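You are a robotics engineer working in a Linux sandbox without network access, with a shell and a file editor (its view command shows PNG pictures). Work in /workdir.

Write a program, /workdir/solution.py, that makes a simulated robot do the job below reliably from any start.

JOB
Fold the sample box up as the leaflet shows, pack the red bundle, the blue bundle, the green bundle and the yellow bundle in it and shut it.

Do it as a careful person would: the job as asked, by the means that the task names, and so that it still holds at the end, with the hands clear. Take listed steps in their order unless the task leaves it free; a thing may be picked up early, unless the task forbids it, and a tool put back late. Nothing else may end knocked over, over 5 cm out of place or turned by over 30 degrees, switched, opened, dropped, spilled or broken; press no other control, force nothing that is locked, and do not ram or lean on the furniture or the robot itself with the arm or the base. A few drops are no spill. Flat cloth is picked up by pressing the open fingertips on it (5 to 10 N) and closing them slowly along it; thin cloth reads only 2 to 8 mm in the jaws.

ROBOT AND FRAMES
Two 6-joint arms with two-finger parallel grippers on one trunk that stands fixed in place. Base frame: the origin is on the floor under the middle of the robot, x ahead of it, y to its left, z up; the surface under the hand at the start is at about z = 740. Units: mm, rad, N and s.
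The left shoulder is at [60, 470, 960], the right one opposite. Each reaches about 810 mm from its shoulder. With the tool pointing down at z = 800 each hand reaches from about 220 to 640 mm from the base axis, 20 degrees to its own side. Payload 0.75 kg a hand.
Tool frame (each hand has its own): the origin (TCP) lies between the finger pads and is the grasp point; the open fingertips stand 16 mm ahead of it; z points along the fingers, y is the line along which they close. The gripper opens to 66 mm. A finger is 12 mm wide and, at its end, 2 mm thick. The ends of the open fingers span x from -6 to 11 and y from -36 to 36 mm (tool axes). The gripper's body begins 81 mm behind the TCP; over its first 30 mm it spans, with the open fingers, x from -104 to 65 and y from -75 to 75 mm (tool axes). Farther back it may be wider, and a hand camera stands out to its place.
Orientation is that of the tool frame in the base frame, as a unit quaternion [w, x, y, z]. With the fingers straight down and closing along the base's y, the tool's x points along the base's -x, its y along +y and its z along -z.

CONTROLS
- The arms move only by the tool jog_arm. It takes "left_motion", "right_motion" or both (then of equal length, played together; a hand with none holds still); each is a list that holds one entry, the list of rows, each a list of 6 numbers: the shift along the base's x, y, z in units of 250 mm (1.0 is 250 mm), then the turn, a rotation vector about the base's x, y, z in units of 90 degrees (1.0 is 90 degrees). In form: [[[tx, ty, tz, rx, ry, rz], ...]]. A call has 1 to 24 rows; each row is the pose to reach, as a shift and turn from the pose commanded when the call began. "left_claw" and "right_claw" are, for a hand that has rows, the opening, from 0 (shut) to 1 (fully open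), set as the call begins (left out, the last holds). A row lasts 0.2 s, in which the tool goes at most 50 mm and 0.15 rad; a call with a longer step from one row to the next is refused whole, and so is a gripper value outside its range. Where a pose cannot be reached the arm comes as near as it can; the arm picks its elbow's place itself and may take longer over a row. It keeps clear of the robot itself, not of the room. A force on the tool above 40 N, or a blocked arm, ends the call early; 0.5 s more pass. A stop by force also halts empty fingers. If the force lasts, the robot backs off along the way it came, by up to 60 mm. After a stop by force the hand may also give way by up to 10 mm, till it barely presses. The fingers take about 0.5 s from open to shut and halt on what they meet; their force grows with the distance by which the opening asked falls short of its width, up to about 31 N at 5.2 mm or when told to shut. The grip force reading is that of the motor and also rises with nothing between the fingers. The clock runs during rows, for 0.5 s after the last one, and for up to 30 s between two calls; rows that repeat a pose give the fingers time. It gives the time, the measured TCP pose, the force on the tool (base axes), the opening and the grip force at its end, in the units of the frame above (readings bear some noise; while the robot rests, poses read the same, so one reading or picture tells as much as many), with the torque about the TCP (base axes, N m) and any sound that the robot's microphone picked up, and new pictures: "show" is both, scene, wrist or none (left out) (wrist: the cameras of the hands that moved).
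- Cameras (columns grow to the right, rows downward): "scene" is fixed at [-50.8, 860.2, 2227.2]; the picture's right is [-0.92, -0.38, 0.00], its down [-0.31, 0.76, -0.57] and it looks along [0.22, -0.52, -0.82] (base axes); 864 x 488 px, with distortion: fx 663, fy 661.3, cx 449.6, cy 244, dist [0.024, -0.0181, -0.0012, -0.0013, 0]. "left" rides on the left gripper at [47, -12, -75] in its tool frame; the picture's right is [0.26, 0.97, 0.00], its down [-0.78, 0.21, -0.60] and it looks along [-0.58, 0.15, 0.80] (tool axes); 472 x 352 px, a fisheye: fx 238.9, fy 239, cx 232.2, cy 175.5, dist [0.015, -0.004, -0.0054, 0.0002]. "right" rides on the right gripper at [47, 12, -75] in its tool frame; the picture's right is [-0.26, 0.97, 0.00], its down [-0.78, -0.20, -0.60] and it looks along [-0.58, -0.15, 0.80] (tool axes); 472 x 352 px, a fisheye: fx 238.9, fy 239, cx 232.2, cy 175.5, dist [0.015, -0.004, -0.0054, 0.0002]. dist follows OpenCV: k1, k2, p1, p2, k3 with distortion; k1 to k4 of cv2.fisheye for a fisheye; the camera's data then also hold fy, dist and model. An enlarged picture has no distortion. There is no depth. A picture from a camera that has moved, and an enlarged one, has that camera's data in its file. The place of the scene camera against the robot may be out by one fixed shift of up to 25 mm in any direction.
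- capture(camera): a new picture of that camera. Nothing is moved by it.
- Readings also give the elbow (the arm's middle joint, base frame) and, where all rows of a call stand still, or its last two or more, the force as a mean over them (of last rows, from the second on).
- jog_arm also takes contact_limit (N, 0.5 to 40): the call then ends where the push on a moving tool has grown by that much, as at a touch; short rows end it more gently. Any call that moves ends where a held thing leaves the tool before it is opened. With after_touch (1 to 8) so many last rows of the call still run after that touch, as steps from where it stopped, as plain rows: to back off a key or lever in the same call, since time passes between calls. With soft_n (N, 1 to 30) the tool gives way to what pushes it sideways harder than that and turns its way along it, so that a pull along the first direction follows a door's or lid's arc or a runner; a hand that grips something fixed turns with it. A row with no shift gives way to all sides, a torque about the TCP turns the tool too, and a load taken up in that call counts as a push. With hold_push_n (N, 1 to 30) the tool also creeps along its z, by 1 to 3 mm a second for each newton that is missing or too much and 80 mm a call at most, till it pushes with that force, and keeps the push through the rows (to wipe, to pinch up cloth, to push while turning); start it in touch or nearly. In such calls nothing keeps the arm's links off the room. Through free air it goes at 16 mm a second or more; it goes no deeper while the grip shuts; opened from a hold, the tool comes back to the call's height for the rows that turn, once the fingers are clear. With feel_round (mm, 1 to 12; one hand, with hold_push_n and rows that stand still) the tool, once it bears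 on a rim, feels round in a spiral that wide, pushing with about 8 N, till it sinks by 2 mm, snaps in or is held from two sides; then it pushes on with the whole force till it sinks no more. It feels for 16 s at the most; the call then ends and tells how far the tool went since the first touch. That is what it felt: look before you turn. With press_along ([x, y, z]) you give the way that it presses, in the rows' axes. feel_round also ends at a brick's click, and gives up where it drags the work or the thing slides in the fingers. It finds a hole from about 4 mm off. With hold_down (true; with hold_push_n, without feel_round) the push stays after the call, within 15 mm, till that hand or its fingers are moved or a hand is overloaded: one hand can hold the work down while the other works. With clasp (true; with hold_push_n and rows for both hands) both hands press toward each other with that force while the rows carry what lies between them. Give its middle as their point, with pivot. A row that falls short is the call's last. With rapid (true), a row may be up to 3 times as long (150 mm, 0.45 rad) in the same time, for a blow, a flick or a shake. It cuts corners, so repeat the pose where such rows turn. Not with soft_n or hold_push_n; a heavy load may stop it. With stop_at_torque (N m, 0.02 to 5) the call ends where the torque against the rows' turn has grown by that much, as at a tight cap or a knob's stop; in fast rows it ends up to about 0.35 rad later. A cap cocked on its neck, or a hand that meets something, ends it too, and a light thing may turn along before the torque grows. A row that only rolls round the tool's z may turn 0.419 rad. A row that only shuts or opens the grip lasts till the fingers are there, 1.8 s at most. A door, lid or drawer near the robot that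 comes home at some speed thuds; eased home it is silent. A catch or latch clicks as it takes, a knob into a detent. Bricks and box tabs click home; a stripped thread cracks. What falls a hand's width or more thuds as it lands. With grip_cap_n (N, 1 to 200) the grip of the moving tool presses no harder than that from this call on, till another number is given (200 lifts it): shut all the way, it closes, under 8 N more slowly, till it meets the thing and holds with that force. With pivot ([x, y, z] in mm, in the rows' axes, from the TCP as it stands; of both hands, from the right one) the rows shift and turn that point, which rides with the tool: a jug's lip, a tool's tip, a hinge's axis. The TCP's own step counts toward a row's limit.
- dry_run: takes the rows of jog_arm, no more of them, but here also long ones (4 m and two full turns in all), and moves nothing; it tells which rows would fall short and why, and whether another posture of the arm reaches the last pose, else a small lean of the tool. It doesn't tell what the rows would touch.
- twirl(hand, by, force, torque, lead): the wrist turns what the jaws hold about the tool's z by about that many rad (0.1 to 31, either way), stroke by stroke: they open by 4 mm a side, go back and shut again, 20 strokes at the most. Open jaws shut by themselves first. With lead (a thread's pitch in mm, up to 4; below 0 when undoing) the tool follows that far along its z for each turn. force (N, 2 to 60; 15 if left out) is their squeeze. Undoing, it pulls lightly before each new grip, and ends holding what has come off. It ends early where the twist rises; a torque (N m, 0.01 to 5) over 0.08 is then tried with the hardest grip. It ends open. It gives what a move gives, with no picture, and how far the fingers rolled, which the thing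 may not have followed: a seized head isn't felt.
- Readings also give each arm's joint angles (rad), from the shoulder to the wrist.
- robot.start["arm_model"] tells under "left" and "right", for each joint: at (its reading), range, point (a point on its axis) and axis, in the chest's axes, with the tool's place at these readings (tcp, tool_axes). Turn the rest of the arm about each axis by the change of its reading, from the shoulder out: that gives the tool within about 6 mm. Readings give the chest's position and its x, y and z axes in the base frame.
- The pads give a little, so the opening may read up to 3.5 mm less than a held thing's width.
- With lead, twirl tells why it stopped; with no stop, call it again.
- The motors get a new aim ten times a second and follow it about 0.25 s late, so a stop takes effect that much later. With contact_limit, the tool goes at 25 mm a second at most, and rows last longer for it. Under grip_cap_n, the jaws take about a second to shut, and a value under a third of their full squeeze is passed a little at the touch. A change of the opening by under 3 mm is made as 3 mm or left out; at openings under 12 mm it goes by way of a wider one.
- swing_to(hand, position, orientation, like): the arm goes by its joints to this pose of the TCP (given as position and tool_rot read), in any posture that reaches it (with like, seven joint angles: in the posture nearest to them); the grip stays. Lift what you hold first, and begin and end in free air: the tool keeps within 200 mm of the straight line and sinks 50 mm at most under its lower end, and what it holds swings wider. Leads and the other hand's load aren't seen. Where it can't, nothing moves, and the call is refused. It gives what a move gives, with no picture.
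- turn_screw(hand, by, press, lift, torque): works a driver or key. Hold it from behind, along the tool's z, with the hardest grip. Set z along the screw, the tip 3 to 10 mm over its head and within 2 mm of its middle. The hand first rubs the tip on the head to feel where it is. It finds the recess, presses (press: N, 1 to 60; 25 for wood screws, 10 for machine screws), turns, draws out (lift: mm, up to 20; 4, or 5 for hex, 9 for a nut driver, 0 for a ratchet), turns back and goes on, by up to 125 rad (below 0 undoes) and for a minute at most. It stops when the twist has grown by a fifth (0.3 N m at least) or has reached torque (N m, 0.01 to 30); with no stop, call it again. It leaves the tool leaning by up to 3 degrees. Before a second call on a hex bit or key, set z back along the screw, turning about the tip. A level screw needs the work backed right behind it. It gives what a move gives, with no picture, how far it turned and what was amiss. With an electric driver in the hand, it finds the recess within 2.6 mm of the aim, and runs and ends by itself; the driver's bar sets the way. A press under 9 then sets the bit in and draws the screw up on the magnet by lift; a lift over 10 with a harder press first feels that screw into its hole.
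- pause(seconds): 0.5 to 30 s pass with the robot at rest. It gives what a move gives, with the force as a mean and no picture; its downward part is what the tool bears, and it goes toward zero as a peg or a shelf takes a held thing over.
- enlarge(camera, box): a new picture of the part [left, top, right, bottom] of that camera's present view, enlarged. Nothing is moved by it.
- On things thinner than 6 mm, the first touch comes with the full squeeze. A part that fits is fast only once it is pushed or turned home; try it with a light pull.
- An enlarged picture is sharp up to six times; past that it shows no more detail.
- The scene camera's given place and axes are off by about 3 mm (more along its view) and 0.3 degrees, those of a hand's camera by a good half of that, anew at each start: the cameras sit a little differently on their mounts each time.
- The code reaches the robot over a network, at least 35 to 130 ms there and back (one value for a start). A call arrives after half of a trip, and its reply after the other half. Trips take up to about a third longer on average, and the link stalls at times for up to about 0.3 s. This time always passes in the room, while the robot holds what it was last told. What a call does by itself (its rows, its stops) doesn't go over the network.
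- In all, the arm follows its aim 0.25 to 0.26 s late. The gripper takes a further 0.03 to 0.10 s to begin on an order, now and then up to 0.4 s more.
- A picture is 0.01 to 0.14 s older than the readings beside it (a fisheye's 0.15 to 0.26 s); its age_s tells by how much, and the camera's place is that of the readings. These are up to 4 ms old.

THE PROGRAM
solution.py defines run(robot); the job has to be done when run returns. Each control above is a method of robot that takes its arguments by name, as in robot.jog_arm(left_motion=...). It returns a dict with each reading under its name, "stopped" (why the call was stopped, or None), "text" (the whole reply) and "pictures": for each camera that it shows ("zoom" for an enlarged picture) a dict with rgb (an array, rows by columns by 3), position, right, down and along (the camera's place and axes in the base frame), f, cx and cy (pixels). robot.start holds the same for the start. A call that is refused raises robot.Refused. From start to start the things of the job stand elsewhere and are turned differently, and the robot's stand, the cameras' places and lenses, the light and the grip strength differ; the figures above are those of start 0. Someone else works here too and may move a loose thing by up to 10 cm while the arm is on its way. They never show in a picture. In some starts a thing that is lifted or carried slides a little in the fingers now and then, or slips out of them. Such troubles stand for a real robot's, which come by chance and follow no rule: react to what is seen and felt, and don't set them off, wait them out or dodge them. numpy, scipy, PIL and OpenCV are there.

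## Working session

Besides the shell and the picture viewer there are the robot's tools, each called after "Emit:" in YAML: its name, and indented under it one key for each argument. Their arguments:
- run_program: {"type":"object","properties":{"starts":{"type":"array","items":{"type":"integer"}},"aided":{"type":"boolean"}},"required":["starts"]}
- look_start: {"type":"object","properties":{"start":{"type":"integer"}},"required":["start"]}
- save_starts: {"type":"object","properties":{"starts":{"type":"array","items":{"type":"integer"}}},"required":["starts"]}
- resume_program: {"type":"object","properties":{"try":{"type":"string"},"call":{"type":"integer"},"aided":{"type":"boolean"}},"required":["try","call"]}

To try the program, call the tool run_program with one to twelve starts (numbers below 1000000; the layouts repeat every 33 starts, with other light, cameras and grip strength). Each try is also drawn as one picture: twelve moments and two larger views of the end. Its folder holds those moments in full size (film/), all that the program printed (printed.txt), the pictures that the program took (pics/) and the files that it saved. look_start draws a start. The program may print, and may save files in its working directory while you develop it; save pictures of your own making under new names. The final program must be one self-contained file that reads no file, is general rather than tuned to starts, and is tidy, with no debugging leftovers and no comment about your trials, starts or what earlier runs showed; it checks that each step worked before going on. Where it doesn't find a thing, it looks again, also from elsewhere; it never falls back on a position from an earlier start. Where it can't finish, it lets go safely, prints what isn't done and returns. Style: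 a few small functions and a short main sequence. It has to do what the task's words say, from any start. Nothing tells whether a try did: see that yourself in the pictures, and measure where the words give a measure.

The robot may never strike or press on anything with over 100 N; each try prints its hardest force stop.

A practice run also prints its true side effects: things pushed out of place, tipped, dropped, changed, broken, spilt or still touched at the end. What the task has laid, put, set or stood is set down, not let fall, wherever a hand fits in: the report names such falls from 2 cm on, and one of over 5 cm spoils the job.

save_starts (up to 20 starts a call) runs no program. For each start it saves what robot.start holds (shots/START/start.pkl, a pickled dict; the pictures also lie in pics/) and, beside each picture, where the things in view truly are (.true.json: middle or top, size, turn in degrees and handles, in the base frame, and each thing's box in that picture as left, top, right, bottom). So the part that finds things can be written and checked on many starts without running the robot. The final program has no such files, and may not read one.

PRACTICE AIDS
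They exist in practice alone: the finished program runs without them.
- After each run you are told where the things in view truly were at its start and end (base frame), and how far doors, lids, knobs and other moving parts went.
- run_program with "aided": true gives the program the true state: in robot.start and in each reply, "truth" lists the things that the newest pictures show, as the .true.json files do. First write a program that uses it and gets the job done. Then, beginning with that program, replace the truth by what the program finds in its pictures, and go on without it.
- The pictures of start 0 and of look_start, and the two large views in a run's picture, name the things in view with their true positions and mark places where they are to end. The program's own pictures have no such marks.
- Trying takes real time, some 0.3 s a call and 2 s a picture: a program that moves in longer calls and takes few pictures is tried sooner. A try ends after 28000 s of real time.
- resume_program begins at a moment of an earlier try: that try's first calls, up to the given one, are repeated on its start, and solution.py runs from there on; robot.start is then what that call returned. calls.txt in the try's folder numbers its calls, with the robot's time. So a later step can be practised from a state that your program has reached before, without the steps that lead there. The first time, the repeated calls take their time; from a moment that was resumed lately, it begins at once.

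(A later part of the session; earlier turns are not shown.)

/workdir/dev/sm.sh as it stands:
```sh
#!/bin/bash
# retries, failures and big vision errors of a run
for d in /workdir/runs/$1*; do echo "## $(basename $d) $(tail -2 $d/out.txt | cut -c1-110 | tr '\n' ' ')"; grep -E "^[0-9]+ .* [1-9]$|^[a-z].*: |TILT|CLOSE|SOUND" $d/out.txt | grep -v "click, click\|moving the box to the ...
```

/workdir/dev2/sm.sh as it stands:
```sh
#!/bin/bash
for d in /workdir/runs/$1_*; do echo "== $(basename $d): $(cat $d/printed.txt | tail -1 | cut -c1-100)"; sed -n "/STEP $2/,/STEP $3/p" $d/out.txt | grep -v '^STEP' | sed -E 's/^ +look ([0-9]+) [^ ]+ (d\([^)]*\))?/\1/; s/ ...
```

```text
truly, at the start (base frame, mm): sample box middle [435.0, -5.0, 741.0], turned -179.0 degrees; bundle middle [577.0, 309.0, 752.0], turned 61.0 degrees; sample box inside top [435.0, -7.0, 743.0], turned -179.0 degrees; bundle middle [459.0, 319.0, 752.0], turned 5.0 degrees; bundle middle [333.0, -398.0, 752.0], turned -120.0 degrees; bundle middle [497.0, -442.0, 752.0], turned -145.0 degrees; sample box right lid wing middle [329.0, -238.0, 741.0], turned to 0.0 degrees (shut 90.0, open 0.0); sample box lid middle [440.0, -232.0, 741.0], turned to 0.0 degrees (shut 90.0, open 0.0); sample box right back ear middle [317.0, -123.0, 741.0], turned to 0.0 degrees (shut 90.0, open 0.0); sample box back wall middle [438.0, -121.0, 741.0], turned to -0.0 degrees (shut 90.0, open 0.0); sample box lid flap middle [443.0, -339.0, 741.0], turned to 0.0 degrees (shut 90.0, open 0.0); sample box right front ear middle [311.0, 110.0, 741.0], turned to -0.0 degrees (shut 90.0, open 0.0); sample box front wall middle [432.0, 111.0, 741.0], turned to -0.0 degrees (shut 90.0, open 0.0); sample box wall top middle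 [431.0, 139.0, 741.0], turned to -0.0 degrees (shut 90.0, open 0.0); sample box inner wall middle [431.0, 167.0, 741.0], turned to 0.0 degrees (shut 90.0, open 0.0); sample box right side middle [314.0, -8.0, 741.0], turned to 0.0 degrees (shut 90.0, open 0.0)
truly, at the end (base frame, mm): sample box middle [407.0, 52.0, 741.0], turned 180.0 degrees; bundle middle [577.0, 309.0, 752.0], turned 61.0 degrees; sample box inside top [407.0, 51.0, 743.0], turned 180.0 degrees; bundle middle [459.0, 319.0, 752.0], turned 5.0 degrees; bundle middle [300.0, -461.0, 752.0], turned 179.0 degrees; bundle middle [497.0, -442.0, 752.0], turned -145.0 degrees; sample box left back ear middle [476.0, -36.0, 766.0], turned to 91.2 degrees (shut 90.0, open 0.0); sample box wall top middle [408.0, 141.0, 791.0], turned to 88.8 degrees (shut 90.0, open 0.0); sample box front wall middle [408.0, 144.0, 766.0], turned to 89.4 degrees (shut 90.0, open 0.0); sample box back wall middle [407.0, -64.0, 741.0], turned to -0.0 degrees (shut 90.0, open 0.0); sample box inner wall middle [408.0, 137.0, 767.0], turned to 90.3 degrees (shut 90.0, open 0.0); sample box left side middle [504.0, 52.0, 766.0], turned to 90.0 degrees (shut 90.0, open 0.0); sample box right back ear middle [338.0, -34.0, 766.0], turned to 93.1 degrees (shut 90.0, open 0.0); sample box left lid wing middle [517.0, -179.0, 746.0], turned to 13.7 degrees (shut 90.0, open 0.0); sample box lid middle [406.0, -175.0, 741.0], turned to 0.0 degrees (shut 90.0, open 0.0); sample box right side middle [311.0, 53.0, 766.0], turned to 90.6 degrees (shut 90.0, open 0.0)
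truly, parts that move: sample box right lid wing turns from 90 (shut) to 0 (open) degrees: 0 at the start, 0 to 42.8 on the way, 19.7 at the end; sample box lid turns from 90 (shut) to 0 (open) degrees: 0 at the start, 0 to 0.1 on the way, 0 at the end; sample box right back ear turns from 90 (shut) to 0 (open) degrees: 0 at the start, -52.8 to 163.7 on the way, 93.1 at the end; sample box back wall turns from 90 (shut) to 0 (open) degrees: -0 at the start, -0.1 to -0 on the way, -0 at the end; sample box lid flap turns from 90 (shut) to 0 (open) degrees: 0 at the start, 0 to 40.8 on the way, 19.8 at the end; sample box right front ear turns from 90 (shut) to 0 (open) degrees: -0 at the start, -52.9 to 155.3 on the way, 89.6 at the end; sample box front wall turns from 90 (shut) to 0 (open) degrees: -0 at the start, -0.1 to 90.6 on the way, 89.4 at the end; sample box wall top turns from 90 (shut) to 0 (open) degrees: -0 at the start, -0.2 to 97.7 on the way, 88.8 at the end
ok 273

start 2025: the program ran to its end; ended at 639 s after 282 calls; force stops 0; side effects: none; picture: runs/100_start2025/film.png
truly, at the start (base frame, mm): sample box middle [389.0, 82.0, 741.0], turned 149.0 degrees; bundle middle [499.0, 467.0, 752.0], turned -89.0 degrees; sample box inside top [388.0, 80.0, 743.0], turned 149.0 degrees; bundle middle [366.0, 373.0, 752.0], turned 28.0 degrees; bundle middle [418.0, -364.0, 752.0], turned -75.0 degrees; sample box right front ear middle [346.0, 245.0, 741.0], turned to -0.0 degrees (shut 90.0, open 0.0); sample box front wall middle [449.0, 182.0, 741.0], turned to -0.0 degrees (shut 90.0, open 0.0); sample box wall top middle [463.0, 205.0, 741.0], turned to -0.0 degrees (shut 90.0, open 0.0); sample box right side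 middle [285.0, 144.0, 741.0], turned to 0.0 degrees (shut 90.0, open 0.0); sample box inner wall middle [477.0, 229.0, 741.0], turned to -0.0 degrees (shut 90.0, open 0.0); sample box lid middle [272.0, -113.0, 741.0], turned to -0.0 degrees (shut 90.0, open 0.0); sample box left lid wing middle [366.0, -173.0, 741.0], turned to 0.0 degrees (shut 90.0, open 0.0); sample box back wall middle [329.0, -18.0, 741.0], turned to -0.0 degrees (shut 90.0, open 0.0); sample box left front ear middle [553.0, 120.0, 741.0], turned to -0.0 degrees (shut 90.0, open 0.0); sample box left back ear middle [433.0, -80.0, 741.0], turned to 0.0 degrees (shut 90.0, open 0.0); sample box right back ear middle [226.0, 45.0, 741.0], turned to 0.0 degrees (shut 90.0, open 0.0)
truly, at the end (base frame, mm): sample box middle [403.0, 52.0, 741.0], turned -180.0 degrees; bundle middle [499.0, 467.0, 752.0], turned -89.0 degrees; sample box inside top [403.0, 50.0, 743.0], turned -180.0 degrees; bundle middle [366.0, 373.0, 752.0], turned 28.0 degrees; bundle middle [635.0, -416.0, 752.0], turned 157.0 degrees; bundle middle [435.0, -437.0, 752.0], turned 179.0 degrees; sample box left back ear middle [472.0, -36.0, 766.0], turned to 91.0 degrees (shut 90.0, open 0.0); sample box wall top middle [402.0, 140.0, 791.0], turned to 89.5 degrees (shut 90.0, open 0.0); sample box front wall middle [402.0, 143.0, 766.0], turned to 89.4 degrees (shut 90.0, open 0.0); sample box inner wall middle [402.0, 136.0, 766.0], turned to 89.7 degrees (shut 90.0, open 0.0); sample box back wall middle [404.0, -65.0, 741.0], turned to 0.0 degrees (shut 90.0, open 0.0); sample box right back ear middle [334.0, -36.0, 766.0], turned to 92.6 degrees (shut 90.0, open 0.0); sample box left side middle [499.0, 52.0,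 766.0], turned to 90.0 degrees (shut 90.0, open 0.0); sample box lid middle [404.0, -176.0, 741.0], turned to -0.0 degrees (shut 90.0, open 0.0); sample box left lid wing middle [515.0, -178.0, 746.0], turned to 14.9 degrees (shut 90.0, open 0.0); sample box right side middle [306.0, 51.0, 766.0], turned to 90.0 degrees (shut 90.0, open 0.0)
truly, parts that move: sample box right front ear turns from 90 (shut) to 0 (open) degrees: -0 at the start, -59.8 to 151 on the way, 89.6 at the end; sample box front wall turns from 90 (shut) to 0 (open) degrees: -0 at the start, -0.1 to 90.5 on the way, 89.4 at the end; sample box wall top turns from 90 (shut) to 0 (open) degrees: -0 at the start, -0.2 to 97.4 on the way, 89.5 at the end; sample box right side turns from 90 (shut) to 0 (open) degrees: 0 at the start, 0 to 155.1 on the way, 90 at the end; sample box inner wall turns from 90 (shut) to 0 (open) degrees: -0 at the start, -0 to 110 on the way, 89.7 at the end; sample box lid turns from 90 (shut) to 0 (open) degrees: -0 at the start, -0 to -0 on the way, -0 at the end; sample box left lid wing turns from 90 (shut) to 0 (open) degrees: 0 at the start, 0 to 33.2 on the way, 14.9 at the end; sample box back wall turns from 90 (shut) to 0 (open) degrees: -0 at the start, -0 to -0 on the way, 0 at the end
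ok 282

start 2028: the program ran to its end; ended at 625 s after 273 calls; force stops 0; side effects: none; picture: runs/100_start2028/film.png
truly, at the start (base frame, mm): sample box middle [446.0, 88.0, 741.0], turned -177.0 degrees; bundle middle [334.0, 353.0, 752.0], turned 47.0 degrees; sample box inside top [446.0, 86.0, 743.0], turned -177.0 degrees; bundle middle [533.0, 361.0, 752.0], turned -76.0 degrees; bundle middle [281.0, -292.0, 752.0], turned -105.0 degrees; bundle middle [473.0, -511.0, 752.0], turned -34.0 degrees; sample box right front ear middle [319.0, 200.0, 741.0], turned to -0.0 degrees (shut 90.0, open 0.0); sample box right side middle [324.0, 83.0, 741.0], turned to 0.0 degrees (shut 90.0, open 0.0); sample box right back ear middle [330.0, -33.0, 741.0], turned to 0.0 degrees (shut 90.0, open 0.0); sample box right lid wing middle [345.0, -147.0, 741.0], turned to 0.0 degrees (shut 90.0, open 0.0); sample box front wall middle [440.0, 204.0, 741.0], turned to -0.0 degrees (shut 90.0, open 0.0); sample box wall top middle [439.0, 232.0, 741.0], turned to -0.0 degrees (shut 90.0, open 0.0); sample box inner wall middle [438.0, 259.0, 741.0], turned to 0.0 degrees (shut 90.0, open 0.0); sample box lid middle [456.0, -139.0, 741.0], turned to 0.0 degrees (shut 90.0, open 0.0); sample box back wall middle [451.0, -28.0, 741.0], turned to -0.0 degrees (shut 90.0, open 0.0); sample box lid flap middle [460.0, -245.0, 741.0], turned to 0.0 degrees (shut 90.0, open 0.0)
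truly, at the end (base frame, mm): sample box middle [394.0, 58.0, 742.0], turned -180.0 degrees; bundle middle [334.0, 353.0, 752.0], turned 47.0 degrees; sample box inside top [394.0, 56.0, 743.0], turned -180.0 degrees; bundle middle [533.0, 361.0, 752.0], turned -76.0 degrees; bundle middle [276.0, -402.0, 752.0], turned -179.0 degrees; bundle middle [473.0, -511.0, 752.0], turned -34.0 degrees; sample box left back ear middle [463.0, -30.0, 766.0], turned to 90.7 degrees (shut 90.0, open 0.0); sample box wall top middle [393.0, 146.0, 791.0], turned to 88.9 degrees (shut 90.0, open 0.0); sample box front wall middle [393.0, 150.0, 766.0], turned to 89.4 degrees (shut 90.0, open 0.0); sample box back wall middle [395.0, -59.0, 742.0], turned to -0.0 degrees (shut 90.0, open 0.0); sample box inner wall middle [393.0, 142.0, 767.0], turned to 90.3 degrees (shut 90.0, open 0.0); sample box right back ear middle [326.0, -29.0, 765.0], turned to 94.2 degrees (shut 90.0, open 0.0); sample box left side middle [490.0, 58.0, 766.0], turned to 90.0 degrees (shut 90.0, open 0.0); sample box left lid wing middle [506.0, -172.0, 746.0], turned to 13.9 degrees (shut 90.0, open 0.0); sample box lid middle [395.0, -170.0, 741.0], turned to 0.0 degrees (shut 90.0, open 0.0); sample box right side middle [298.0, 57.0, 766.0], turned to 91.4 degrees (shut 90.0, open 0.0)
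truly, parts that move: sample box right front ear turns from 90 (shut) to 0 (open) degrees: -0 at the start, -65.5 to 154.5 on the way, 89.6 at the end; sample box right side turns from 90 (shut) to 0 (open) degrees: 0 at the start, 0 to 156.9 on the way, 91.4 at the end; sample box right back ear turns from 90 (shut) to 0 (open) degrees: 0 at the start, -65.4 to 164.8 on the way, 94.2 at the end; sample box right lid wing turns from 90 (shut) to 0 (open) degrees: 0 at the start, 0 to 42.5 on the way, 19 at the end; sample box front wall turns from 90 (shut) to 0 (open) degrees: -0 at the start, -0.1 to 90.6 on the way, 89.4 at the end; sample box wall top turns from 90 (shut) to 0 (open) degrees: -0 at the start, -0.5 to 97.6 on the way, 88.9 at the end; sample box inner wall turns from 90 (shut) to 0 (open) degrees: 0 at the start, 0 to 109.7 on the way, 90.3 at the end; sample box lid turns from 90 (shut) to 0 (open) degrees: 0 at the start, 0 to 0 on the way, 0 at the end
ok 273
```

```bash
cd /workdir/dev2; ./sm.sh 100 start "fold the sides" | cut -c1-420; echo; ./sm.sh 100 roll ZZZ | cut -c1-330; grep -l -E "Trouble|CLOSE|FAILED" ../runs/100_*/out.txt
```

```text
== 100_start2001: ok 278
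53|69 far_side=20/19 farW=20/20|77|93 near_side=21/20 nearW=19/21|109 iw=16/17 flap=21/20|
== 100_start2004: ok 273
39|55 far_side=14/14 farW=15/16|63|79 near_side=17/16 nearW=19/19|87|103 iw=18/18 flap=20/19|
== 100_start2007: ok 296
38|46|62 far_side=15/14 farW=20/19|70|86 near_side=19/17 nearW=16/17|102 iw=14/16 flap=19/19|
== 100_start2010: ok 272
38|54 far_side=22/20 farW=21/20|62|78 near_side=22/20 nearW=18/20|94 iw=16/18 flap=20/19|
== 100_start2013: ok 278
39|55 far_side=18/17 farW=13/13|63|79 near_side=21/20 nearW=19/21|95 iw=17/18 flap=20/20|
== 100_start2016: ok 289
38|46|62 far_side=16/15 farW=12/11|78 far_side=16/15 farW=26/25|86|102 near_side=21/20 nearW=19/20|118 iw=17/18 flap=19/20|
== 100_start2019: ok 267
24|32|48 far_side=16/15 farW=15/14|56|72 near_side=17/15 nearW=18/19|88 iw=17/18 flap=20/20|
== 100_start2022: ok 273
38|54 far_side=18/18 farW=13/14|62|78 near_side=17/16 nearW=18/20|86|102 iw=16/17 flap=20/20|
== 100_start2025: ok 282
41|49|65 far_side=19/20 farW=15/15|73|89 near_side=19/17 nearW=20/20|97|113 iw=16/17 flap=19/19|
== 100_start2028: ok 273
38|54 far_side=16/15 farW=15/14|62|78 near_side=22/21 nearW=20/20|94 iw=15/17 flap=20/20|
== 100_start2056: ok 298
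53|69 far_side=15/14 farW=19/19|77|93 near_side=21/20 nearW=18/20|109 iw=17/18 flap=20/20|
== 100_start2089: ok 304
53|69 far_side=15/14 farW=20/20|77|93 near_side=21/19 nearW=17/18|109 iw=15/16 flap=20/20|

== 100_start2001: ok 278
240 fw=47/47 iw=21/19|260 fw=90/90|   SOUND 265 ['click, click']|278|
== 100_start2004: ok 273
235 fw=49/49 iw=20/19|255 fw=89/90|   SOUND 260 ['click, click']|273|
== 100_start2007: ok 296
258 fw=48/49 iw=21/17|278 fw=90/90|   SOUND 283 ['click, click']|296|
== 100_start2010: ok 272
234 fw=47/47 iw=23/19|254 fw=89/90|   SOUND 259 ['click, click']|272 nearW=14/20|
== 100_start2013: ok 278
240 fw=49/49 iw=21/19|260 fw=89/90|   SOUND 264 ['click, click']|278|
== 100_start2016: ok 289
251 fw=48/48 iw=21/19|271 fw=89/90|   SOUND 276 ['click, click']|289|
== 100_start2019: ok 267
229 fw=50/49 iw=20/18|249 fw=87/90 wt=55/70 iw=35/108|   SOUND 254 ['click, click']|267|
== 100_start2022: ok 273
235 fw=48/49 iw=21/18|255 fw=90/90|   SOUND 260 ['click, click']|273|
== 100_start2025: ok 282
244 fw=48/48 iw=21/18|264 fw=89/90|   SOUND 269 ['click, click']|282|
== 100_start2028: ok 273
227 fw=48/48 iw=22/19|235|255 fw=88/90|   SOUND 260 ['click, click']|273|
== 100_start2056: ok 298
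260 fw=48/48 iw=21/18|280 fw=90/90|   SOUND 285 ['click, click']|298|
== 100_start2089: ok 304
266 fw=49/49 iw=20/17|286 fw=90/90|   SOUND 291 ['click, click']|304|
```

```bash
cd /workdir/src; cat [1-6]_*.py > final.py; cp final.py ../solution.py; mkdir -p v5; cp [1-6]_*.py final.py v5/; python3 -m py_compile ../solution.py; awk 'length>110' ../solution.py | head; grep -n -E "open\(|pickle|truth|print\(" ../solution.py; wc ../solution.py; python3 -m pyflakes ../solution.py 2>&1 | head
```

```text
1503:            print(f'Trouble in trying to {what}: {why}')
1673:            print(f"Stopped: {why}. Not done: {', '.join(list(STEPS)[number:])}.")
1675:    print('The box is folded, packed and shut.')
 1675  9970 78315 ../solution.py
python3.13: No module named pyflakes
```

Emit:
run_program:
  starts: [1064,1065,1067,1068,1069,1070,1071,1072,1073,1074,1099,1183]

```text
start 1064: the program ran to its end; ended at 1130 s after 486 calls; force stops 0; side effects: none; picture: runs/101_start1064/film.png
truly, at the start (base frame, mm): sample box middle [354.0, 4.0, 741.0], turned -180.0 degrees; bundle middle [542.0, 299.0, 752.0], turned -88.0 degrees; sample box inside top [354.0, 2.0, 743.0], turned -180.0 degrees; bundle middle [383.0, 293.0, 752.0], turned 22.0 degrees; bundle middle [337.0, -398.0, 752.0], turned 170.0 degrees; bundle middle [403.0, -533.0, 752.0], turned -92.0 degrees; sample box front wall middle [354.0, 120.0, 741.0], turned to -0.0 degrees (shut 90.0, open 0.0); sample box wall top middle [353.0, 148.0, 741.0], turned to -0.0 degrees (shut 90.0, open 0.0); sample box lid middle [356.0, -224.0, 741.0], turned to 0.0 degrees (shut 90.0, open 0.0); sample box inner wall middle [353.0, 175.0, 741.0], turned to 0.0 degrees (shut 90.0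, open 0.0); sample box right front ear middle [232.0, 120.0, 741.0], turned to -0.0 degrees (shut 90.0, open 0.0); sample box lid flap middle [356.0, -330.0, 741.0], turned to 0.0 degrees (shut 90.0, open 0.0); sample box right lid wing middle [245.0, -228.0, 741.0], turned to 0.0 degrees (shut 90.0, open 0.0); sample box left lid wing middle [467.0, -226.0, 741.0], turned to 0.0 degrees (shut 90.0, open 0.0); sample box back wall middle [355.0, -113.0, 741.0], turned to -0.0 degrees (shut 90.0, open 0.0); sample box left front ear middle [475.0, 122.0, 741.0], turned to -0.0 degrees (shut 90.0, open 0.0)
truly, at the end (base frame, mm): sample box middle [388.0, 20.0, 741.0], turned 180.0 degrees; sample box wall top middle [389.0, 108.0, 791.0], turned to 88.8 degrees (shut 90.0, open 0.0); sample box lid flap middle [389.0, 100.0, 770.0], turned to 87.0 degrees (shut 90.0, open 0.0); sample box front wall middle [389.0, 112.0, 766.0], turned to 89.4 degrees (shut 90.0, open 0.0); sample box back wall middle [388.0, -73.0, 766.0], turned to 87.5 degrees (shut 90.0, open 0.0); sample box inner wall middle [389.0, 105.0, 767.0], turned to 90.3 degrees (shut 90.0, open 0.0); sample box lid middle [388.0, 13.0, 790.0], turned to 92.7 degrees (shut 90.0, open 0.0); sample box right lid wing middle [298.0, 16.0, 771.0], turned to 94.6 degrees (shut 90.0, open 0.0); sample box right side middle [292.0, 20.0, 766.0], turned to 90.2 degrees (shut 90.0, open 0.0); sample box left side middle [485.0, 19.0, 766.0], turned to 90.1 degrees (shut 90.0, open 0.0); leaflet middle [752.0, -25.0, 873.0], turned -106.0 degrees
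truly, parts that move: sample box front wall turns from 90 (shut) to 0 (open) degrees: -0 at the start, -0.1 to 90.5 on the way, 89.4 at the end; sample box wall top turns from 90 (shut) to 0 (open) degrees: -0 at the start, -0.2 to 97.4 on the way, 88.8 at the end; sample box lid turns from 90 (shut) to 0 (open) degrees: 0 at the start, -1.1 to 92.7 on the way, 92.7 at the end; sample box inner wall turns from 90 (shut) to 0 (open) degrees: 0 at the start, 0 to 109.9 on the way, 90.3 at the end; sample box right front ear turns from 90 (shut) to 0 (open) degrees: -0 at the start, -70 to 150.9 on the way, 89.6 at the end; sample box lid flap turns from 90 (shut) to 0 (open) degrees: 0 at the start, 0 to 121.7 on the way, 87 at the end; sample box right lid wing turns from 90 (shut) to 0 (open) degrees: 0 at the start, 0 to 163.3 on the way, 94.6 at the end; sample box left lid wing turns from 90 (shut) to 0 (open) degrees: 0 at the start, 0 to 168 on the way, 97.6 at the end
The box is folded, packed and shut.

start 1065: the program ran to its end; ended at 1135 s after 498 calls; force stops 0; side effects: none; picture: runs/101_start1065/film.png
truly, at the start (base frame, mm): sample box middle [435.0, -5.0, 741.0], turned -179.0 degrees; bundle middle [577.0, 309.0, 752.0], turned 61.0 degrees; sample box inside top [435.0, -7.0, 743.0], turned -179.0 degrees; bundle middle [459.0, 319.0, 752.0], turned 5.0 degrees; bundle middle [333.0, -398.0, 752.0], turned -120.0 degrees; bundle middle [497.0, -442.0, 752.0], turned -145.0 degrees; sample box right front ear middle [311.0, 110.0, 741.0], turned to -0.0 degrees (shut 90.0, open 0.0); sample box wall top middle [431.0, 139.0, 741.0], turned to -0.0 degrees (shut 90.0, open 0.0); sample box front wall middle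 [432.0, 111.0, 741.0], turned to -0.0 degrees (shut 90.0, open 0.0); sample box inner wall middle [431.0, 167.0, 741.0], turned to 0.0 degrees (shut 90.0, open 0.0); sample box right side middle [314.0, -8.0, 741.0], turned to 0.0 degrees (shut 90.0, open 0.0); sample box right back ear middle [317.0, -123.0, 741.0], turned to 0.0 degrees (shut 90.0, open 0.0); sample box right lid wing middle [329.0, -238.0, 741.0], turned to 0.0 degrees (shut 90.0, open 0.0); sample box back wall middle [438.0, -121.0, 741.0], turned to -0.0 degrees (shut 90.0, open 0.0); sample box lid middle [440.0, -232.0, 741.0], turned to 0.0 degrees (shut 90.0, open 0.0); sample box left front ear middle [553.0, 115.0, 741.0], turned to -0.0 degrees (shut 90.0, open 0.0)
truly, at the end (base frame, mm): sample box wall top middle [389.0, 104.0, 791.0], turned to 88.2 degrees (shut 90.0, open 0.0); sample box lid flap middle [389.0, 95.0, 770.0], turned to 87.2 degrees (shut 90.0, open 0.0); sample box front wall middle [389.0, 107.0, 766.0], turned to 89.4 degrees (shut 90.0, open 0.0); sample box inner wall middle [389.0, 100.0, 767.0], turned to 91.0 degrees (shut 90.0, open 0.0); sample box back wall middle [389.0, -78.0, 766.0], turned to 87.5 degrees (shut 90.0, open 0.0); sample box lid middle [389.0, 8.0, 790.0], turned to 92.4 degrees (shut 90.0, open 0.0); sample box right lid wing middle [299.0, 11.0, 771.0], turned to 94.9 degrees (shut 90.0, open 0.0); sample box right side middle [293.0, 15.0, 766.0], turned to 90.7 degrees (shut 90.0, open 0.0); sample box left side middle [485.0, 15.0, 766.0], turned to 91.5 degrees (shut 90.0, open 0.0); leaflet middle [799.0, -29.0, 873.0], turned -89.0 degrees
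truly, parts that move: sample box right front ear turns from 90 (shut) to 0 (open) degrees: -0 at the start, -70.4 to 151.9 on the way, 89.6 at the end; sample box wall top turns from 90 (shut) to 0 (open) degrees: -0 at the start, -0 to 97.8 on the way, 88.2 at the end; sample box front wall turns from 90 (shut) to 0 (open) degrees: -0 at the start, -0.1 to 90.6 on the way, 89.4 at the end; sample box inner wall turns from 90 (shut) to 0 (open) degrees: 0 at the start, 0 to 109.8 on the way, 91 at the end; sample box right side turns from 90 (shut) to 0 (open) degrees: 0 at the start, 0 to 158.4 on the way, 90.7 at the end; sample box right back ear turns from 90 (shut) to 0 (open) degrees: 0 at the start, -70.4 to 169.1 on the way, 91.2 at the end; sample box right lid wing turns from 90 (shut) to 0 (open) degrees: 0 at the start, 0 to 163.5 on the way, 94.9 at the end; sample box back wall turns from 90 (shut) to 0 (open) degrees: -0 at the start, -0 to 90.6 on the way, 87.5 at the end
The box is folded, packed and shut.

start 1067: the program ran to its end; ended at 1020 s after 431 calls; force stops 0; side effects: none; picture: runs/101_start1067/film.png
truly, at the start (base frame, mm): sample box middle [404.0, 7.0, 741.0], turned 158.0 degrees; bundle middle [324.0, 365.0, 752.0], turned 112.0 degrees; sample box inside top [403.0, 5.0, 743.0], turned 158.0 degrees; bundle middle [581.0, 294.0, 752.0], turned 105.0 degrees; bundle middle [397.0, -512.0, 752.0], turned -48.0 degrees; bundle middle [589.0, -443.0, 752.0], turned -176.0 degrees; sample box left lid wing middle [420.0, -249.0, 741.0], turned to 0.0 degrees (shut 90.0, open 0.0); sample box lid middle [318.0, -204.0, 741.0], turned to 0.0 degrees (shut 90.0, open 0.0); sample box left back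 ear middle [473.0, -146.0, 741.0], turned to 0.0 degrees (shut 90.0, open 0.0); sample box back wall middle [360.0, -101.0, 741.0], turned to -0.0 degrees (shut 90.0, open 0.0); sample box lid flap middle [278.0, -303.0, 741.0], turned to 0.0 degrees (shut 90.0, open 0.0); sample box right side middle [292.0, 52.0, 741.0], turned to 0.0 degrees (shut 90.0, open 0.0); sample box right lid wing middle [214.0, -165.0, 741.0], turned to 0.0 degrees (shut 90.0, open 0.0); sample box right front ear middle [336.0, 161.0, 741.0], turned to -0.0 degrees (shut 90.0, open 0.0); sample box left side middle [516.0, -39.0, 741.0], turned to 0.0 degrees (shut 90.0, open 0.0); sample box right back ear middle [248.0, -55.0, 741.0], turned to 0.0 degrees (shut 90.0, open 0.0)
truly, at the end (base frame, mm): sample box middle [392.0, 16.0, 741.0], turned -180.0 degrees; sample box wall top middle [392.0, 105.0, 791.0], turned to 89.7 degrees (shut 90.0, open 0.0); sample box lid flap middle [392.0, 97.0, 770.0], turned to 87.0 degrees (shut 90.0, open 0.0); sample box front wall middle [392.0, 108.0, 766.0], turned to 89.4 degrees (shut 90.0, open 0.0); sample box inner wall middle [392.0, 101.0, 766.0], turned to 89.5 degrees (shut 90.0, open 0.0); sample box back wall middle [392.0, -76.0, 766.0], turned to 87.5 degrees (shut 90.0, open 0.0); sample box lid middle [392.0, 9.0, 790.0], turned to 92.6 degrees (shut 90.0, open 0.0); sample box right side middle [295.0, 16.0, 766.0], turned to 90.0 degrees (shut 90.0, open 0.0); sample box left side middle [488.0, 17.0, 766.0], turned to 90.0 degrees (shut 90.0, open 0.0); leaflet middle [749.0, -48.0, 873.0], turned -80.0 degrees
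truly, parts that move: sample box left lid wing turns from 90 (shut) to 0 (open) degrees: 0 at the start, 0 to 171.2 on the way, 99.5 at the end; sample box lid turns from 90 (shut) to 0 (open) degrees: 0 at the start, -1.1 to 92.6 on the way, 92.6 at the end; sample box left back ear turns from 90 (shut) to 0 (open) degrees: 0 at the start, -76.3 to 158.9 on the way, 89.4 at the end; sample box back wall turns from 90 (shut) to 0 (open) degrees: -0 at the start, -0 to 90.5 on the way, 87.5 at the end; sample box lid flap turns from 90 (shut) to 0 (open) degrees: 0 at the start, 0 to 114 on the way, 87 at the end; sample box right side turns from 90 (shut) to 0 (open) degrees: 0 at the start, 0 to 151.5 on the way, 90 at the end; sample box right lid wing turns from 90 (shut) to 0 (open) degrees: 0 at the start, 0 to 161.4 on the way, 94 at the end; sample box right front ear turns from 90 (shut) to 0 (open) degrees: -0 at the start, -47.2 to 152.1 on the way, 89.6 at the end
The box is folded, packed and shut.

start 1068: the program ran to its end; ended at 1105 s after 474 calls; force stops 1, the hardest at 41 N; side effects: none; picture: runs/101_start1068/film.png
truly, at the start (base frame, mm): sample box middle [389.0, 82.0, 741.0], turned 149.0 degrees; bundle middle [499.0, 467.0, 752.0], turned -89.0 degrees; sample box inside top [388.0, 80.0, 743.0], turned 149.0 degrees; bundle middle [366.0, 373.0, 752.0], turned 28.0 degrees; bundle middle [635.0, -416.0, 752.0], turned 157.0 degrees; bundle middle [418.0, -364.0, 752.0], turned -75.0 degrees; sample box right front ear middle [346.0, 245.0, 741.0], turned to -0.0 degrees (shut 90.0, open 0.0); sample box wall top middle [463.0, 205.0, 741.0], turned to -0.0 degrees (shut 90.0, open 0.0); sample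 box inner wall middle [477.0, 229.0, 741.0], turned to -0.0 degrees (shut 90.0, open 0.0); sample box front wall middle [449.0, 182.0, 741.0], turned to -0.0 degrees (shut 90.0, open 0.0); sample box lid middle [272.0, -113.0, 741.0], turned to -0.0 degrees (shut 90.0, open 0.0); sample box back wall middle [329.0, -18.0, 741.0], turned to -0.0 degrees (shut 90.0, open 0.0); sample box left lid wing middle [366.0, -173.0, 741.0], turned to 0.0 degrees (shut 90.0, open 0.0); sample box left back ear middle [433.0, -80.0, 741.0], turned to 0.0 degrees (shut 90.0, open 0.0); sample box right side middle [285.0, 144.0, 741.0], turned to 0.0 degrees (shut 90.0, open 0.0); sample box lid flap middle [217.0, -204.0, 741.0], turned to 0.0 degrees (shut 90.0, open 0.0)
truly, at the end (base frame, mm): sample box wall top middle [392.0, 98.0, 791.0], turned to 88.3 degrees (shut 90.0, open 0.0); sample box lid flap middle [392.0, 89.0, 770.0], turned to 87.0 degrees (shut 90.0, open 0.0); sample box front wall middle [392.0, 101.0, 766.0], turned to 89.4 degrees (shut 90.0, open 0.0); sample box inner wall middle [392.0, 94.0, 767.0], turned to 90.9 degrees (shut 90.0, open 0.0); sample box back wall middle [388.0, -84.0, 766.0], turned to 87.4 degrees (shut 90.0, open 0.0); sample box lid middle [390.0, 2.0, 790.0], turned to 92.7 degrees (shut 90.0, open 0.0); sample box right lid wing middle [300.0, 7.0, 771.0], turned to 94.8 degrees (shut 90.0, open 0.0); sample box right side middle [294.0, 11.0, 766.0], turned to 90.0 degrees (shut 90.0, open 0.0); sample box left side middle [487.0, 7.0, 766.0], turned to 90.1 degrees (shut 90.0, open 0.0); leaflet middle [743.0, 6.0, 873.0], turned -97.0 degrees
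truly, parts that move: sample box right front ear turns from 90 (shut) to 0 (open) degrees: -0 at the start, -62 to 151.7 on the way, 89.6 at the end; sample box wall top turns from 90 (shut) to 0 (open) degrees: -0 at the start, -0.2 to 97.5 on the way, 88.3 at the end; sample box inner wall turns from 90 (shut) to 0 (open) degrees: -0 at the start, -0 to 109.6 on the way, 90.9 at the end; sample box front wall turns from 90 (shut) to 0 (open) degrees: -0 at the start, -0.1 to 90.6 on the way, 89.4 at the end; sample box lid turns from 90 (shut) to 0 (open) degrees: -0 at the start, -1.1 to 92.7 on the way, 92.7 at the end; sample box back wall turns from 90 (shut) to 0 (open) degrees: -0 at the start, -0 to 90.5 on the way, 87.4 at the end; sample box left lid wing turns from 90 (shut) to 0 (open) degrees: 0 at the start, 0 to 166.2 on the way, 96 at the end; sample box left back ear turns from 90 (shut) to 0 (open) degrees: 0 at the start, -76.4 to 155.2 on the way, 89.4 at the end
Trouble in trying to start the creases: stopped in row 3 (right hand): the force on the tool passed its limit at 41 N (the readings are from after the stop); the commanded pose is now the measured one
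Trouble in trying to start the creases: stopped in row 3 (right hand): the held thing left the tool; the commanded pose is now the measured one
The box is folded, packed and shut.

start 1069: the program ran to its end; ended at 1117 s after 478 calls; force stops 0; side effects: none; picture: runs/101_start1069/film.png
truly, at the start (base frame, mm): sample box middle [407.0, 94.0, 741.0], turned -174.0 degrees; bundle middle [498.0, 373.0, 752.0], turned -1.0 degrees; sample box inside top [407.0, 92.0, 743.0], turned -174.0 degrees; bundle middle [550.0, 304.0, 752.0], turned 4.0 degrees; bundle middle [420.0, -371.0, 752.0], turned -102.0 degrees; bundle middle [515.0, -348.0, 752.0], turned 180.0 degrees; sample box front wall middle [394.0, 210.0, 741.0], turned to -0.0 degrees (shut 90.0, open 0.0); sample box wall top middle [392.0, 237.0, 741.0], turned to -0.0 degrees (shut 90.0, open 0.0); sample box inner wall middle [389.0, 265.0, 741.0], turned to 0.0 degrees (shut 90.0, open 0.0); sample box right front ear middle [274.0, 198.0, 741.0], turned to -0.0 degrees (shut 90.0, open 0.0); sample box left front ear middle [515.0, 223.0, 741.0], turned to -0.0 degrees (shut 90.0, open 0.0); sample box right side middle [286.0, 81.0, 741.0], turned to 0.0 degrees (shut 90.0, open 0.0); sample box left side middle [527.0, 107.0, 741.0], turned to 0.0 degrees (shut 90.0, open 0.0); sample box right back ear middle [298.0, -34.0, 741.0], turned to 0.0 degrees (shut 90.0, open 0.0); sample box right lid wing middle [320.0, -147.0, 741.0], turned to 0.0 degrees (shut 90.0, open 0.0); sample box back wall middle [419.0, -22.0, 741.0], turned to -0.0 degrees (shut 90.0, open 0.0)
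truly, at the end (base frame, mm): sample box wall top middle [387.0, 109.0, 791.0], turned to 89.2 degrees (shut 90.0, open 0.0); sample box lid flap middle [386.0, 101.0, 770.0], turned to 85.6 degrees (shut 90.0, open 0.0); sample box front wall middle [387.0, 112.0, 766.0], turned to 89.5 degrees (shut 90.0, open 0.0); sample box inner wall middle [387.0, 106.0, 766.0], turned to 91.3 degrees (shut 90.0, open 0.0); sample box back wall middle [385.0, -72.0, 766.0], turned to 87.5 degrees (shut 90.0, open 0.0); sample box lid middle [386.0, 13.0, 790.0], turned to 92.7 degrees (shut 90.0, open 0.0); sample box right lid wing middle [296.0, 17.0, 771.0], turned to 97.9 degrees (shut 90.0, open 0.0); sample box right side middle [289.0, 21.0, 766.0], turned to 90.4 degrees (shut 90.0, open 0.0); sample box left side middle [482.0, 20.0, 766.0], turned to 90.0 degrees (shut 90.0, open 0.0); leaflet middle [742.0, 24.0, 873.0], turned -82.0 degrees
truly, parts that move: sample box front wall turns from 90 (shut) to 0 (open) degrees: -0 at the start, -0.1 to 90.5 on the way, 89.5 at the end; sample box wall top turns from 90 (shut) to 0 (open) degrees: -0 at the start, -0.1 to 97.4 on the way, 89.2 at the end; sample box inner wall turns from 90 (shut) to 0 (open) degrees: 0 at the start, 0 to 109.8 on the way, 91.3 at the end; sample box right front ear turns from 90 (shut) to 0 (open) degrees: -0 at the start, -54.2 to 154.1 on the way, 89.6 at the end; sample box left front ear turns from 90 (shut) to 0 (open) degrees: -0 at the start, -74.4 to 147 on the way, 89.6 at the end; sample box right side turns from 90 (shut) to 0 (open) degrees: 0 at the start, 0 to 153.5 on the way, 90.4 at the end; sample box left side turns from 90 (shut) to 0 (open) degrees: 0 at the start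, 0 to 159.6 on the way, 90 at the end; sample box right back ear turns from 90 (shut) to 0 (open) degrees: 0 at the start, -54.2 to 161.6 on the way, 89.5 at the end
Trouble in trying to start the creases: stopped in row 3 (left hand): the held thing left the tool; the commanded pose is now the measured one
The box is folded, packed and shut.

start 1070: the program ran to its end; ended at 1078 s after 462 calls; force stops 0; side effects: none; picture: runs/101_start1070/film.png
truly, at the start (base frame, mm): sample box middle [383.0, 61.0, 741.0], turned -175.0 degrees; bundle middle [320.0, 413.0, 752.0], turned -22.0 degrees; sample box inside top [383.0, 59.0, 743.0], turned -175.0 degrees; bundle middle [494.0, 353.0, 752.0], turned -29.0 degrees; bundle middle [419.0, -389.0, 752.0], turned 90.0 degrees; bundle middle [630.0, -380.0, 752.0], turned -29.0 degrees; sample box front wall middle [373.0, 177.0, 741.0], turned to -0.0 degrees (shut 90.0, open 0.0); sample box wall top middle [371.0, 205.0, 741.0], turned to -0.0 degrees (shut 90.0, open 0.0); sample box right front ear middle [252.0, 168.0, 741.0], turned to -0.0 degrees (shut 90.0, open 0.0); sample box right side middle [262.0, 51.0, 741.0], turned to 0.0 degrees (shut 90.0, open 0.0); sample box inner wall middle [368.0, 232.0, 741.0], turned to 0.0 degrees (shut 90.0, open 0.0); sample box right lid wing middle [292.0, -178.0, 741.0], turned to 0.0 degrees (shut 90.0, open 0.0); sample box lid middle [402.0, -165.0, 741.0], turned to 0.0 degrees (shut 90.0, open 0.0); sample box right back ear middle [272.0, -65.0, 741.0], turned to 0.0 degrees (shut 90.0, open 0.0); sample box left front ear middle [493.0, 188.0, 741.0], turned to -0.0 degrees (shut 90.0, open 0.0); sample box left side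 middle [504.0, 71.0, 741.0], turned to 0.0 degrees (shut 90.0, open 0.0)
truly, at the end (base frame, mm): sample box wall top middle [391.0, 97.0, 791.0], turned to 89.1 degrees (shut 90.0, open 0.0); sample box lid flap middle [391.0, 89.0, 770.0], turned to 87.0 degrees (shut 90.0, open 0.0); sample box front wall middle [391.0, 101.0, 766.0], turned to 89.4 degrees (shut 90.0, open 0.0); sample box inner wall middle [391.0, 94.0, 767.0], turned to 90.0 degrees (shut 90.0, open 0.0); sample box back wall middle [389.0, -84.0, 766.0], turned to 87.5 degrees (shut 90.0, open 0.0); sample box lid middle [390.0, 2.0, 790.0], turned to 92.6 degrees (shut 90.0, open 0.0); sample box right lid wing middle [299.0, 6.0, 771.0], turned to 92.4 degrees (shut 90.0, open 0.0); sample box right side middle [294.0, 10.0, 766.0], turned to 91.5 degrees (shut 90.0, open 0.0); sample box left side middle [487.0, 8.0, 766.0], turned to 90.0 degrees (shut 90.0, open 0.0); leaflet middle [765.0, -35.0, 873.0], turned -91.0 degrees
truly, parts that move: sample box front wall turns from 90 (shut) to 0 (open) degrees: -0 at the start, -0.1 to 90.5 on the way, 89.4 at the end; sample box wall top turns from 90 (shut) to 0 (open) degrees: -0 at the start, -0.1 to 97.6 on the way, 89.1 at the end; sample box right front ear turns from 90 (shut) to 0 (open) degrees: -0 at the start, -68.1 to 154.2 on the way, 89.6 at the end; sample box right side turns from 90 (shut) to 0 (open) degrees: 0 at the start, 0 to 157.6 on the way, 91.5 at the end; sample box inner wall turns from 90 (shut) to 0 (open) degrees: 0 at the start, 0 to 110.2 on the way, 90 at the end; sample box right lid wing turns from 90 (shut) to 0 (open) degrees: 0 at the start, 0 to 159.9 on the way, 92.4 at the end; sample box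 lid turns from 90 (shut) to 0 (open) degrees: 0 at the start, -1.1 to 92.6 on the way, 92.6 at the end; sample box right back ear turns from 90 (shut) to 0 (open) degrees: 0 at the start, -68 to 163 on the way, 90.2 at the end
The box is folded, packed and shut.

start 1071: the program ran to its end; ended at 1127 s after 490 calls; force stops 0; side effects: none; picture: runs/101_start1071/film.png
truly, at the start (base frame, mm): sample box middle [445.0, 88.0, 741.0], turned -177.0 degrees; bundle middle [334.0, 353.0, 752.0], turned 47.0 degrees; sample box inside top [446.0, 87.0, 743.0], turned -177.0 degrees; bundle middle [533.0, 362.0, 752.0], turned -76.0 degrees; bundle middle [281.0, -292.0, 752.0], turned -104.0 degrees; bundle middle [473.0, -511.0, 752.0], turned -34.0 degrees; sample box right lid wing middle [345.0, -147.0, 741.0], turned to 0.0 degrees (shut 90.0, open 0.0); sample box right back ear middle [330.0, -33.0, 741.0], turned to 0.0 degrees (shut 90.0, open 0.0); sample box lid middle [456.0, -139.0, 741.0], turned to 0.0 degrees (shut 90.0, open 0.0); sample box back wall middle [451.0, -28.0, 741.0], turned to -0.0 degrees (shut 90.0, open 0.0); sample box lid flap middle [460.0, -245.0, 741.0], turned to 0.0 degrees (shut 90.0, open 0.0); sample box right front ear middle [319.0, 200.0, 741.0], turned to -0.0 degrees (shut 90.0, open 0.0); sample box right side middle [324.0, 83.0, 741.0], turned to 0.0 degrees (shut 90.0, open 0.0); sample box left lid wing middle [567.0, -137.0, 741.0], turned to 0.0 degrees (shut 90.0, open 0.0); sample box front wall middle [440.0, 204.0, 741.0], turned to -0.0 degrees (shut 90.0, open 0.0); sample box wall top middle [439.0, 232.0, 741.0], turned to -0.0 degrees (shut 90.0, open 0.0)
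truly, at the end (base frame, mm): sample box wall top middle [385.0, 109.0, 791.0], turned to 88.4 degrees (shut 90.0, open 0.0); sample box lid flap middle [385.0, 101.0, 770.0], turned to 87.0 degrees (shut 90.0, open 0.0); sample box front wall middle [385.0, 112.0, 766.0], turned to 89.4 degrees (shut 90.0, open 0.0); sample box back wall middle [387.0, -72.0, 766.0], turned to 87.5 degrees (shut 90.0, open 0.0); sample box inner wall middle [385.0, 105.0, 767.0], turned to 90.7 degrees (shut 90.0, open 0.0); sample box lid middle [386.0, 13.0, 790.0], turned to 92.6 degrees (shut 90.0, open 0.0); sample box right lid wing middle [295.0, 15.0, 771.0], turned to 93.2 degrees (shut 90.0, open 0.0); sample box right side middle [290.0, 19.0, 766.0], turned to 90.3 degrees (shut 90.0, open 0.0); sample box left side middle [482.0, 21.0, 766.0], turned to 90.1 degrees (shut 90.0, open 0.0); leaflet middle [770.0, -53.0, 873.0], turned -83.0 degrees
truly, parts that move: sample box right lid wing turns from 90 (shut) to 0 (open) degrees: 0 at the start, 0 to 160.9 on the way, 93.2 at the end; sample box right back ear turns from 90 (shut) to 0 (open) degrees: 0 at the start, -57.7 to 161.8 on the way, 89.7 at the end; sample box lid turns from 90 (shut) to 0 (open) degrees: 0 at the start, -1.1 to 92.6 on the way, 92.6 at the end; sample box back wall turns from 90 (shut) to 0 (open) degrees: -0 at the start, -0.1 to 90.5 on the way, 87.5 at the end; sample box lid flap turns from 90 (shut) to 0 (open) degrees: 0 at the start, 0 to 112.4 on the way, 87 at the end; sample box right front ear turns from 90 (shut) to 0 (open) degrees: -0 at the start, -57.7 to 153.4 on the way, 89.6 at the end; sample box right side turns from 90 (shut) to 0 (open) degrees: 0 at the start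, 0 to 154.5 on the way, 90.3 at the end; sample box left lid wing turns from 90 (shut) to 0 (open) degrees: 0 at the start, 0 to 168.6 on the way, 97.7 at the end
The box is folded, packed and shut.

start 1072: the program ran to its end; ended at 1130 s after 467 calls; force stops 0; side effects: none; picture: runs/101_start1072/film.png
truly, at the start (base frame, mm): sample box middle [357.0, -1.0, 741.0], turned 173.0 degrees; bundle middle [456.0, 282.0, 752.0], turned 6.0 degrees; sample box inside top [357.0, -3.0, 743.0], turned 173.0 degrees; bundle middle [563.0, 359.0, 752.0], turned -4.0 degrees; bundle middle [479.0, -374.0, 752.0], turned 104.0 degrees; bundle middle [644.0, -287.0, 752.0], turned 0.0 degrees; sample box lid middle [328.0, -226.0, 741.0], turned to 0.0 degrees (shut 90.0, open 0.0); sample box back wall middle [342.0, -116.0, 741.0], turned to -0.0 degrees (shut 90.0, open 0.0); sample box left lid wing middle [438.0, -244.0, 741.0], turned to 0.0 degrees (shut 90.0, open 0.0); sample box left back ear middle [462.0, -131.0, 741.0], turned to 0.0 degrees (shut 90.0, open 0.0); sample box lid flap middle [314.0, -332.0, 741.0], turned to 0.0 degrees (shut 90.0, open 0.0); sample box right lid wing middle [217.0, -215.0, 741.0], turned to 0.0 degrees (shut 90.0, open 0.0); sample box right back ear middle [222.0, -100.0, 741.0], turned to 0.0 degrees (shut 90.0, open 0.0); sample box left side middle [478.0, -17.0, 741.0], turned to 0.0 degrees (shut 90.0, open 0.0); sample box right front ear middle [253.0, 131.0, 741.0], turned to -0.0 degrees (shut 90.0, open 0.0); sample box right side middle [237.0, 15.0, 741.0], turned to 0.0 degrees (shut 90.0, open 0.0)
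truly, at the end (base frame, mm): sample box middle [389.0, 13.0, 741.0], turned -180.0 degrees; sample box wall top middle [389.0, 101.0, 791.0], turned to 87.8 degrees (shut 90.0, open 0.0); sample box lid flap middle [389.0, 93.0, 770.0], turned to 87.0 degrees (shut 90.0, open 0.0); sample box front wall middle [389.0, 104.0, 766.0], turned to 89.4 degrees (shut 90.0, open 0.0); sample box back wall middle [389.0, -80.0, 766.0], turned to 87.5 degrees (shut 90.0, open 0.0); sample box inner wall middle [389.0, 97.0, 767.0], turned to 91.4 degrees (shut 90.0, open 0.0); sample box lid middle [389.0, 5.0, 790.0], turned to 92.6 degrees (shut 90.0, open 0.0); sample box right lid wing middle [297.0, 8.0, 771.0], turned to 92.1 degrees (shut 90.0, open 0.0); sample box right side middle [292.0, 12.0, 766.0], turned to 89.8 degrees (shut 90.0, open 0.0); sample box left side middle [485.0, 13.0, 766.0], turned to 90.0 degrees (shut 90.0, open 0.0); leaflet middle [743.0, 63.0, 873.0], turned -95.0 degrees
truly, parts that move: sample box lid turns from 90 (shut) to 0 (open) degrees: 0 at the start, -1.1 to 92.6 on the way, 92.6 at the end; sample box back wall turns from 90 (shut) to 0 (open) degrees: -0 at the start, -0 to 90.5 on the way, 87.5 at the end; sample box left lid wing turns from 90 (shut) to 0 (open) degrees: 0 at the start, 0 to 168.6 on the way, 98.1 at the end; sample box left back ear turns from 90 (shut) to 0 (open) degrees: 0 at the start, -74.9 to 158.6 on the way, 89.4 at the end; sample box lid flap turns from 90 (shut) to 0 (open) degrees: 0 at the start, 0 to 112 on the way, 87 at the end; sample box right lid wing turns from 90 (shut) to 0 (open) degrees: 0 at the start, 0 to 158.8 on the way, 92.1 at the end; sample box right back ear turns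 from 90 (shut) to 0 (open) degrees: 0 at the start, -47.2 to 164.7 on the way, 89.8 at the end; sample box left side turns from 90 (shut) to 0 (open) degrees: 0 at the start, 0 to 159.8 on the way, 90 at the end
The box is folded, packed and shut.

start 1073: the program ran to its end; ended at 1180 s after 505 calls; force stops 1, the hardest at 40 N; side effects: none; picture: runs/101_start1073/film.png
truly, at the start (base frame, mm): sample box middle [410.0, 38.0, 741.0], turned 152.0 degrees; bundle middle [511.0, 314.0, 752.0], turned 123.0 degrees; sample box inside top [409.0, 36.0, 743.0], turned 152.0 degrees; bundle middle [422.0, 459.0, 752.0], turned 119.0 degrees; bundle middle [549.0, -257.0, 752.0], turned 105.0 degrees; bundle middle [276.0, -407.0, 752.0], turned -131.0 degrees; sample box lid middle [304.0, -163.0, 741.0], turned to 0.0 degrees (shut 90.0, open 0.0); sample box back wall middle [356.0, -65.0, 741.0], turned to -0.0 degrees (shut 90.0, open 0.0); sample box left lid wing middle [401.0, -218.0, 741.0], turned to 0.0 degrees (shut 90.0, open 0.0); sample box right lid wing middle [204.0, -114.0, 741.0], turned to 0.0 degrees (shut 90.0, open 0.0); sample box lid flap middle [254.0, -257.0, 741.0], turned to 0.0 degrees (shut 90.0, open 0.0); sample box right front ear middle [358.0, 198.0, 741.0], turned to -0.0 degrees (shut 90.0, open 0.0); sample box right side middle [303.0, 94.0, 741.0], turned to 0.0 degrees (shut 90.0, open 0.0); sample box left back ear middle [463.0, -121.0, 741.0], turned to 0.0 degrees (shut 90.0, open 0.0); sample box right back ear middle [249.0, -8.0, 741.0], turned to 0.0 degrees (shut 90.0, open 0.0); sample box front wall middle [465.0, 141.0, 741.0], turned to -0.0 degrees (shut 90.0, open 0.0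)
truly, at the end (base frame, mm): sample box wall top middle [389.0, 108.0, 791.0], turned to 88.4 degrees (shut 90.0, open 0.0); sample box lid flap middle [389.0, 100.0, 770.0], turned to 86.9 degrees (shut 90.0, open 0.0); sample box back wall middle [388.0, -73.0, 766.0], turned to 87.5 degrees (shut 90.0, open 0.0); sample box front wall middle [389.0, 111.0, 766.0], turned to 89.4 degrees (shut 90.0, open 0.0); sample box inner wall middle [389.0, 104.0, 767.0], turned to 90.7 degrees (shut 90.0, open 0.0); sample box lid middle [388.0, 12.0, 790.0], turned to 92.7 degrees (shut 90.0, open 0.0); sample box right lid wing middle [298.0, 16.0, 771.0], turned to 94.8 degrees (shut 90.0, open 0.0); sample box right side middle [292.0, 20.0, 766.0], turned to 90.3 degrees (shut 90.0, open 0.0); sample box left side middle [485.0, 19.0, 766.0], turned to 90.0 degrees (shut 90.0, open 0.0); leaflet middle [749.0, -6.0, 873.0], turned -89.0 degrees
truly, parts that move: sample box lid turns from 90 (shut) to 0 (open) degrees: 0 at the start, -1.1 to 92.7 on the way, 92.7 at the end; sample box back wall turns from 90 (shut) to 0 (open) degrees: -0 at the start, -0 to 90.5 on the way, 87.5 at the end; sample box left lid wing turns from 90 (shut) to 0 (open) degrees: 0 at the start, 0 to 168.7 on the way, 97.8 at the end; sample box right lid wing turns from 90 (shut) to 0 (open) degrees: 0 at the start, 0 to 163.2 on the way, 94.8 at the end; sample box lid flap turns from 90 (shut) to 0 (open) degrees: 0 at the start, 0 to 112.3 on the way, 86.9 at the end; sample box right front ear turns from 90 (shut) to 0 (open) degrees: -0 at the start, -71.1 to 150.5 on the way, 89.6 at the end; sample box right side turns from 90 (shut) to 0 (open) degrees: 0 at the start, 0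 to 158.6 on the way, 90.3 at the end; sample box left back ear turns from 90 (shut) to 0 (open) degrees: 0 at the start, -76.2 to 155.6 on the way, 89.4 at the end
Trouble in trying to start the creases: stopped in row 2 (right hand): the force on the tool passed its limit at 40 N (the readings are from after the stop); the commanded pose is now the measured one
The box is folded, packed and shut.

start 1074: the program ran to its end; ended at 1136 s after 497 calls; force stops 0; side effects: none; picture: runs/101_start1074/film.png
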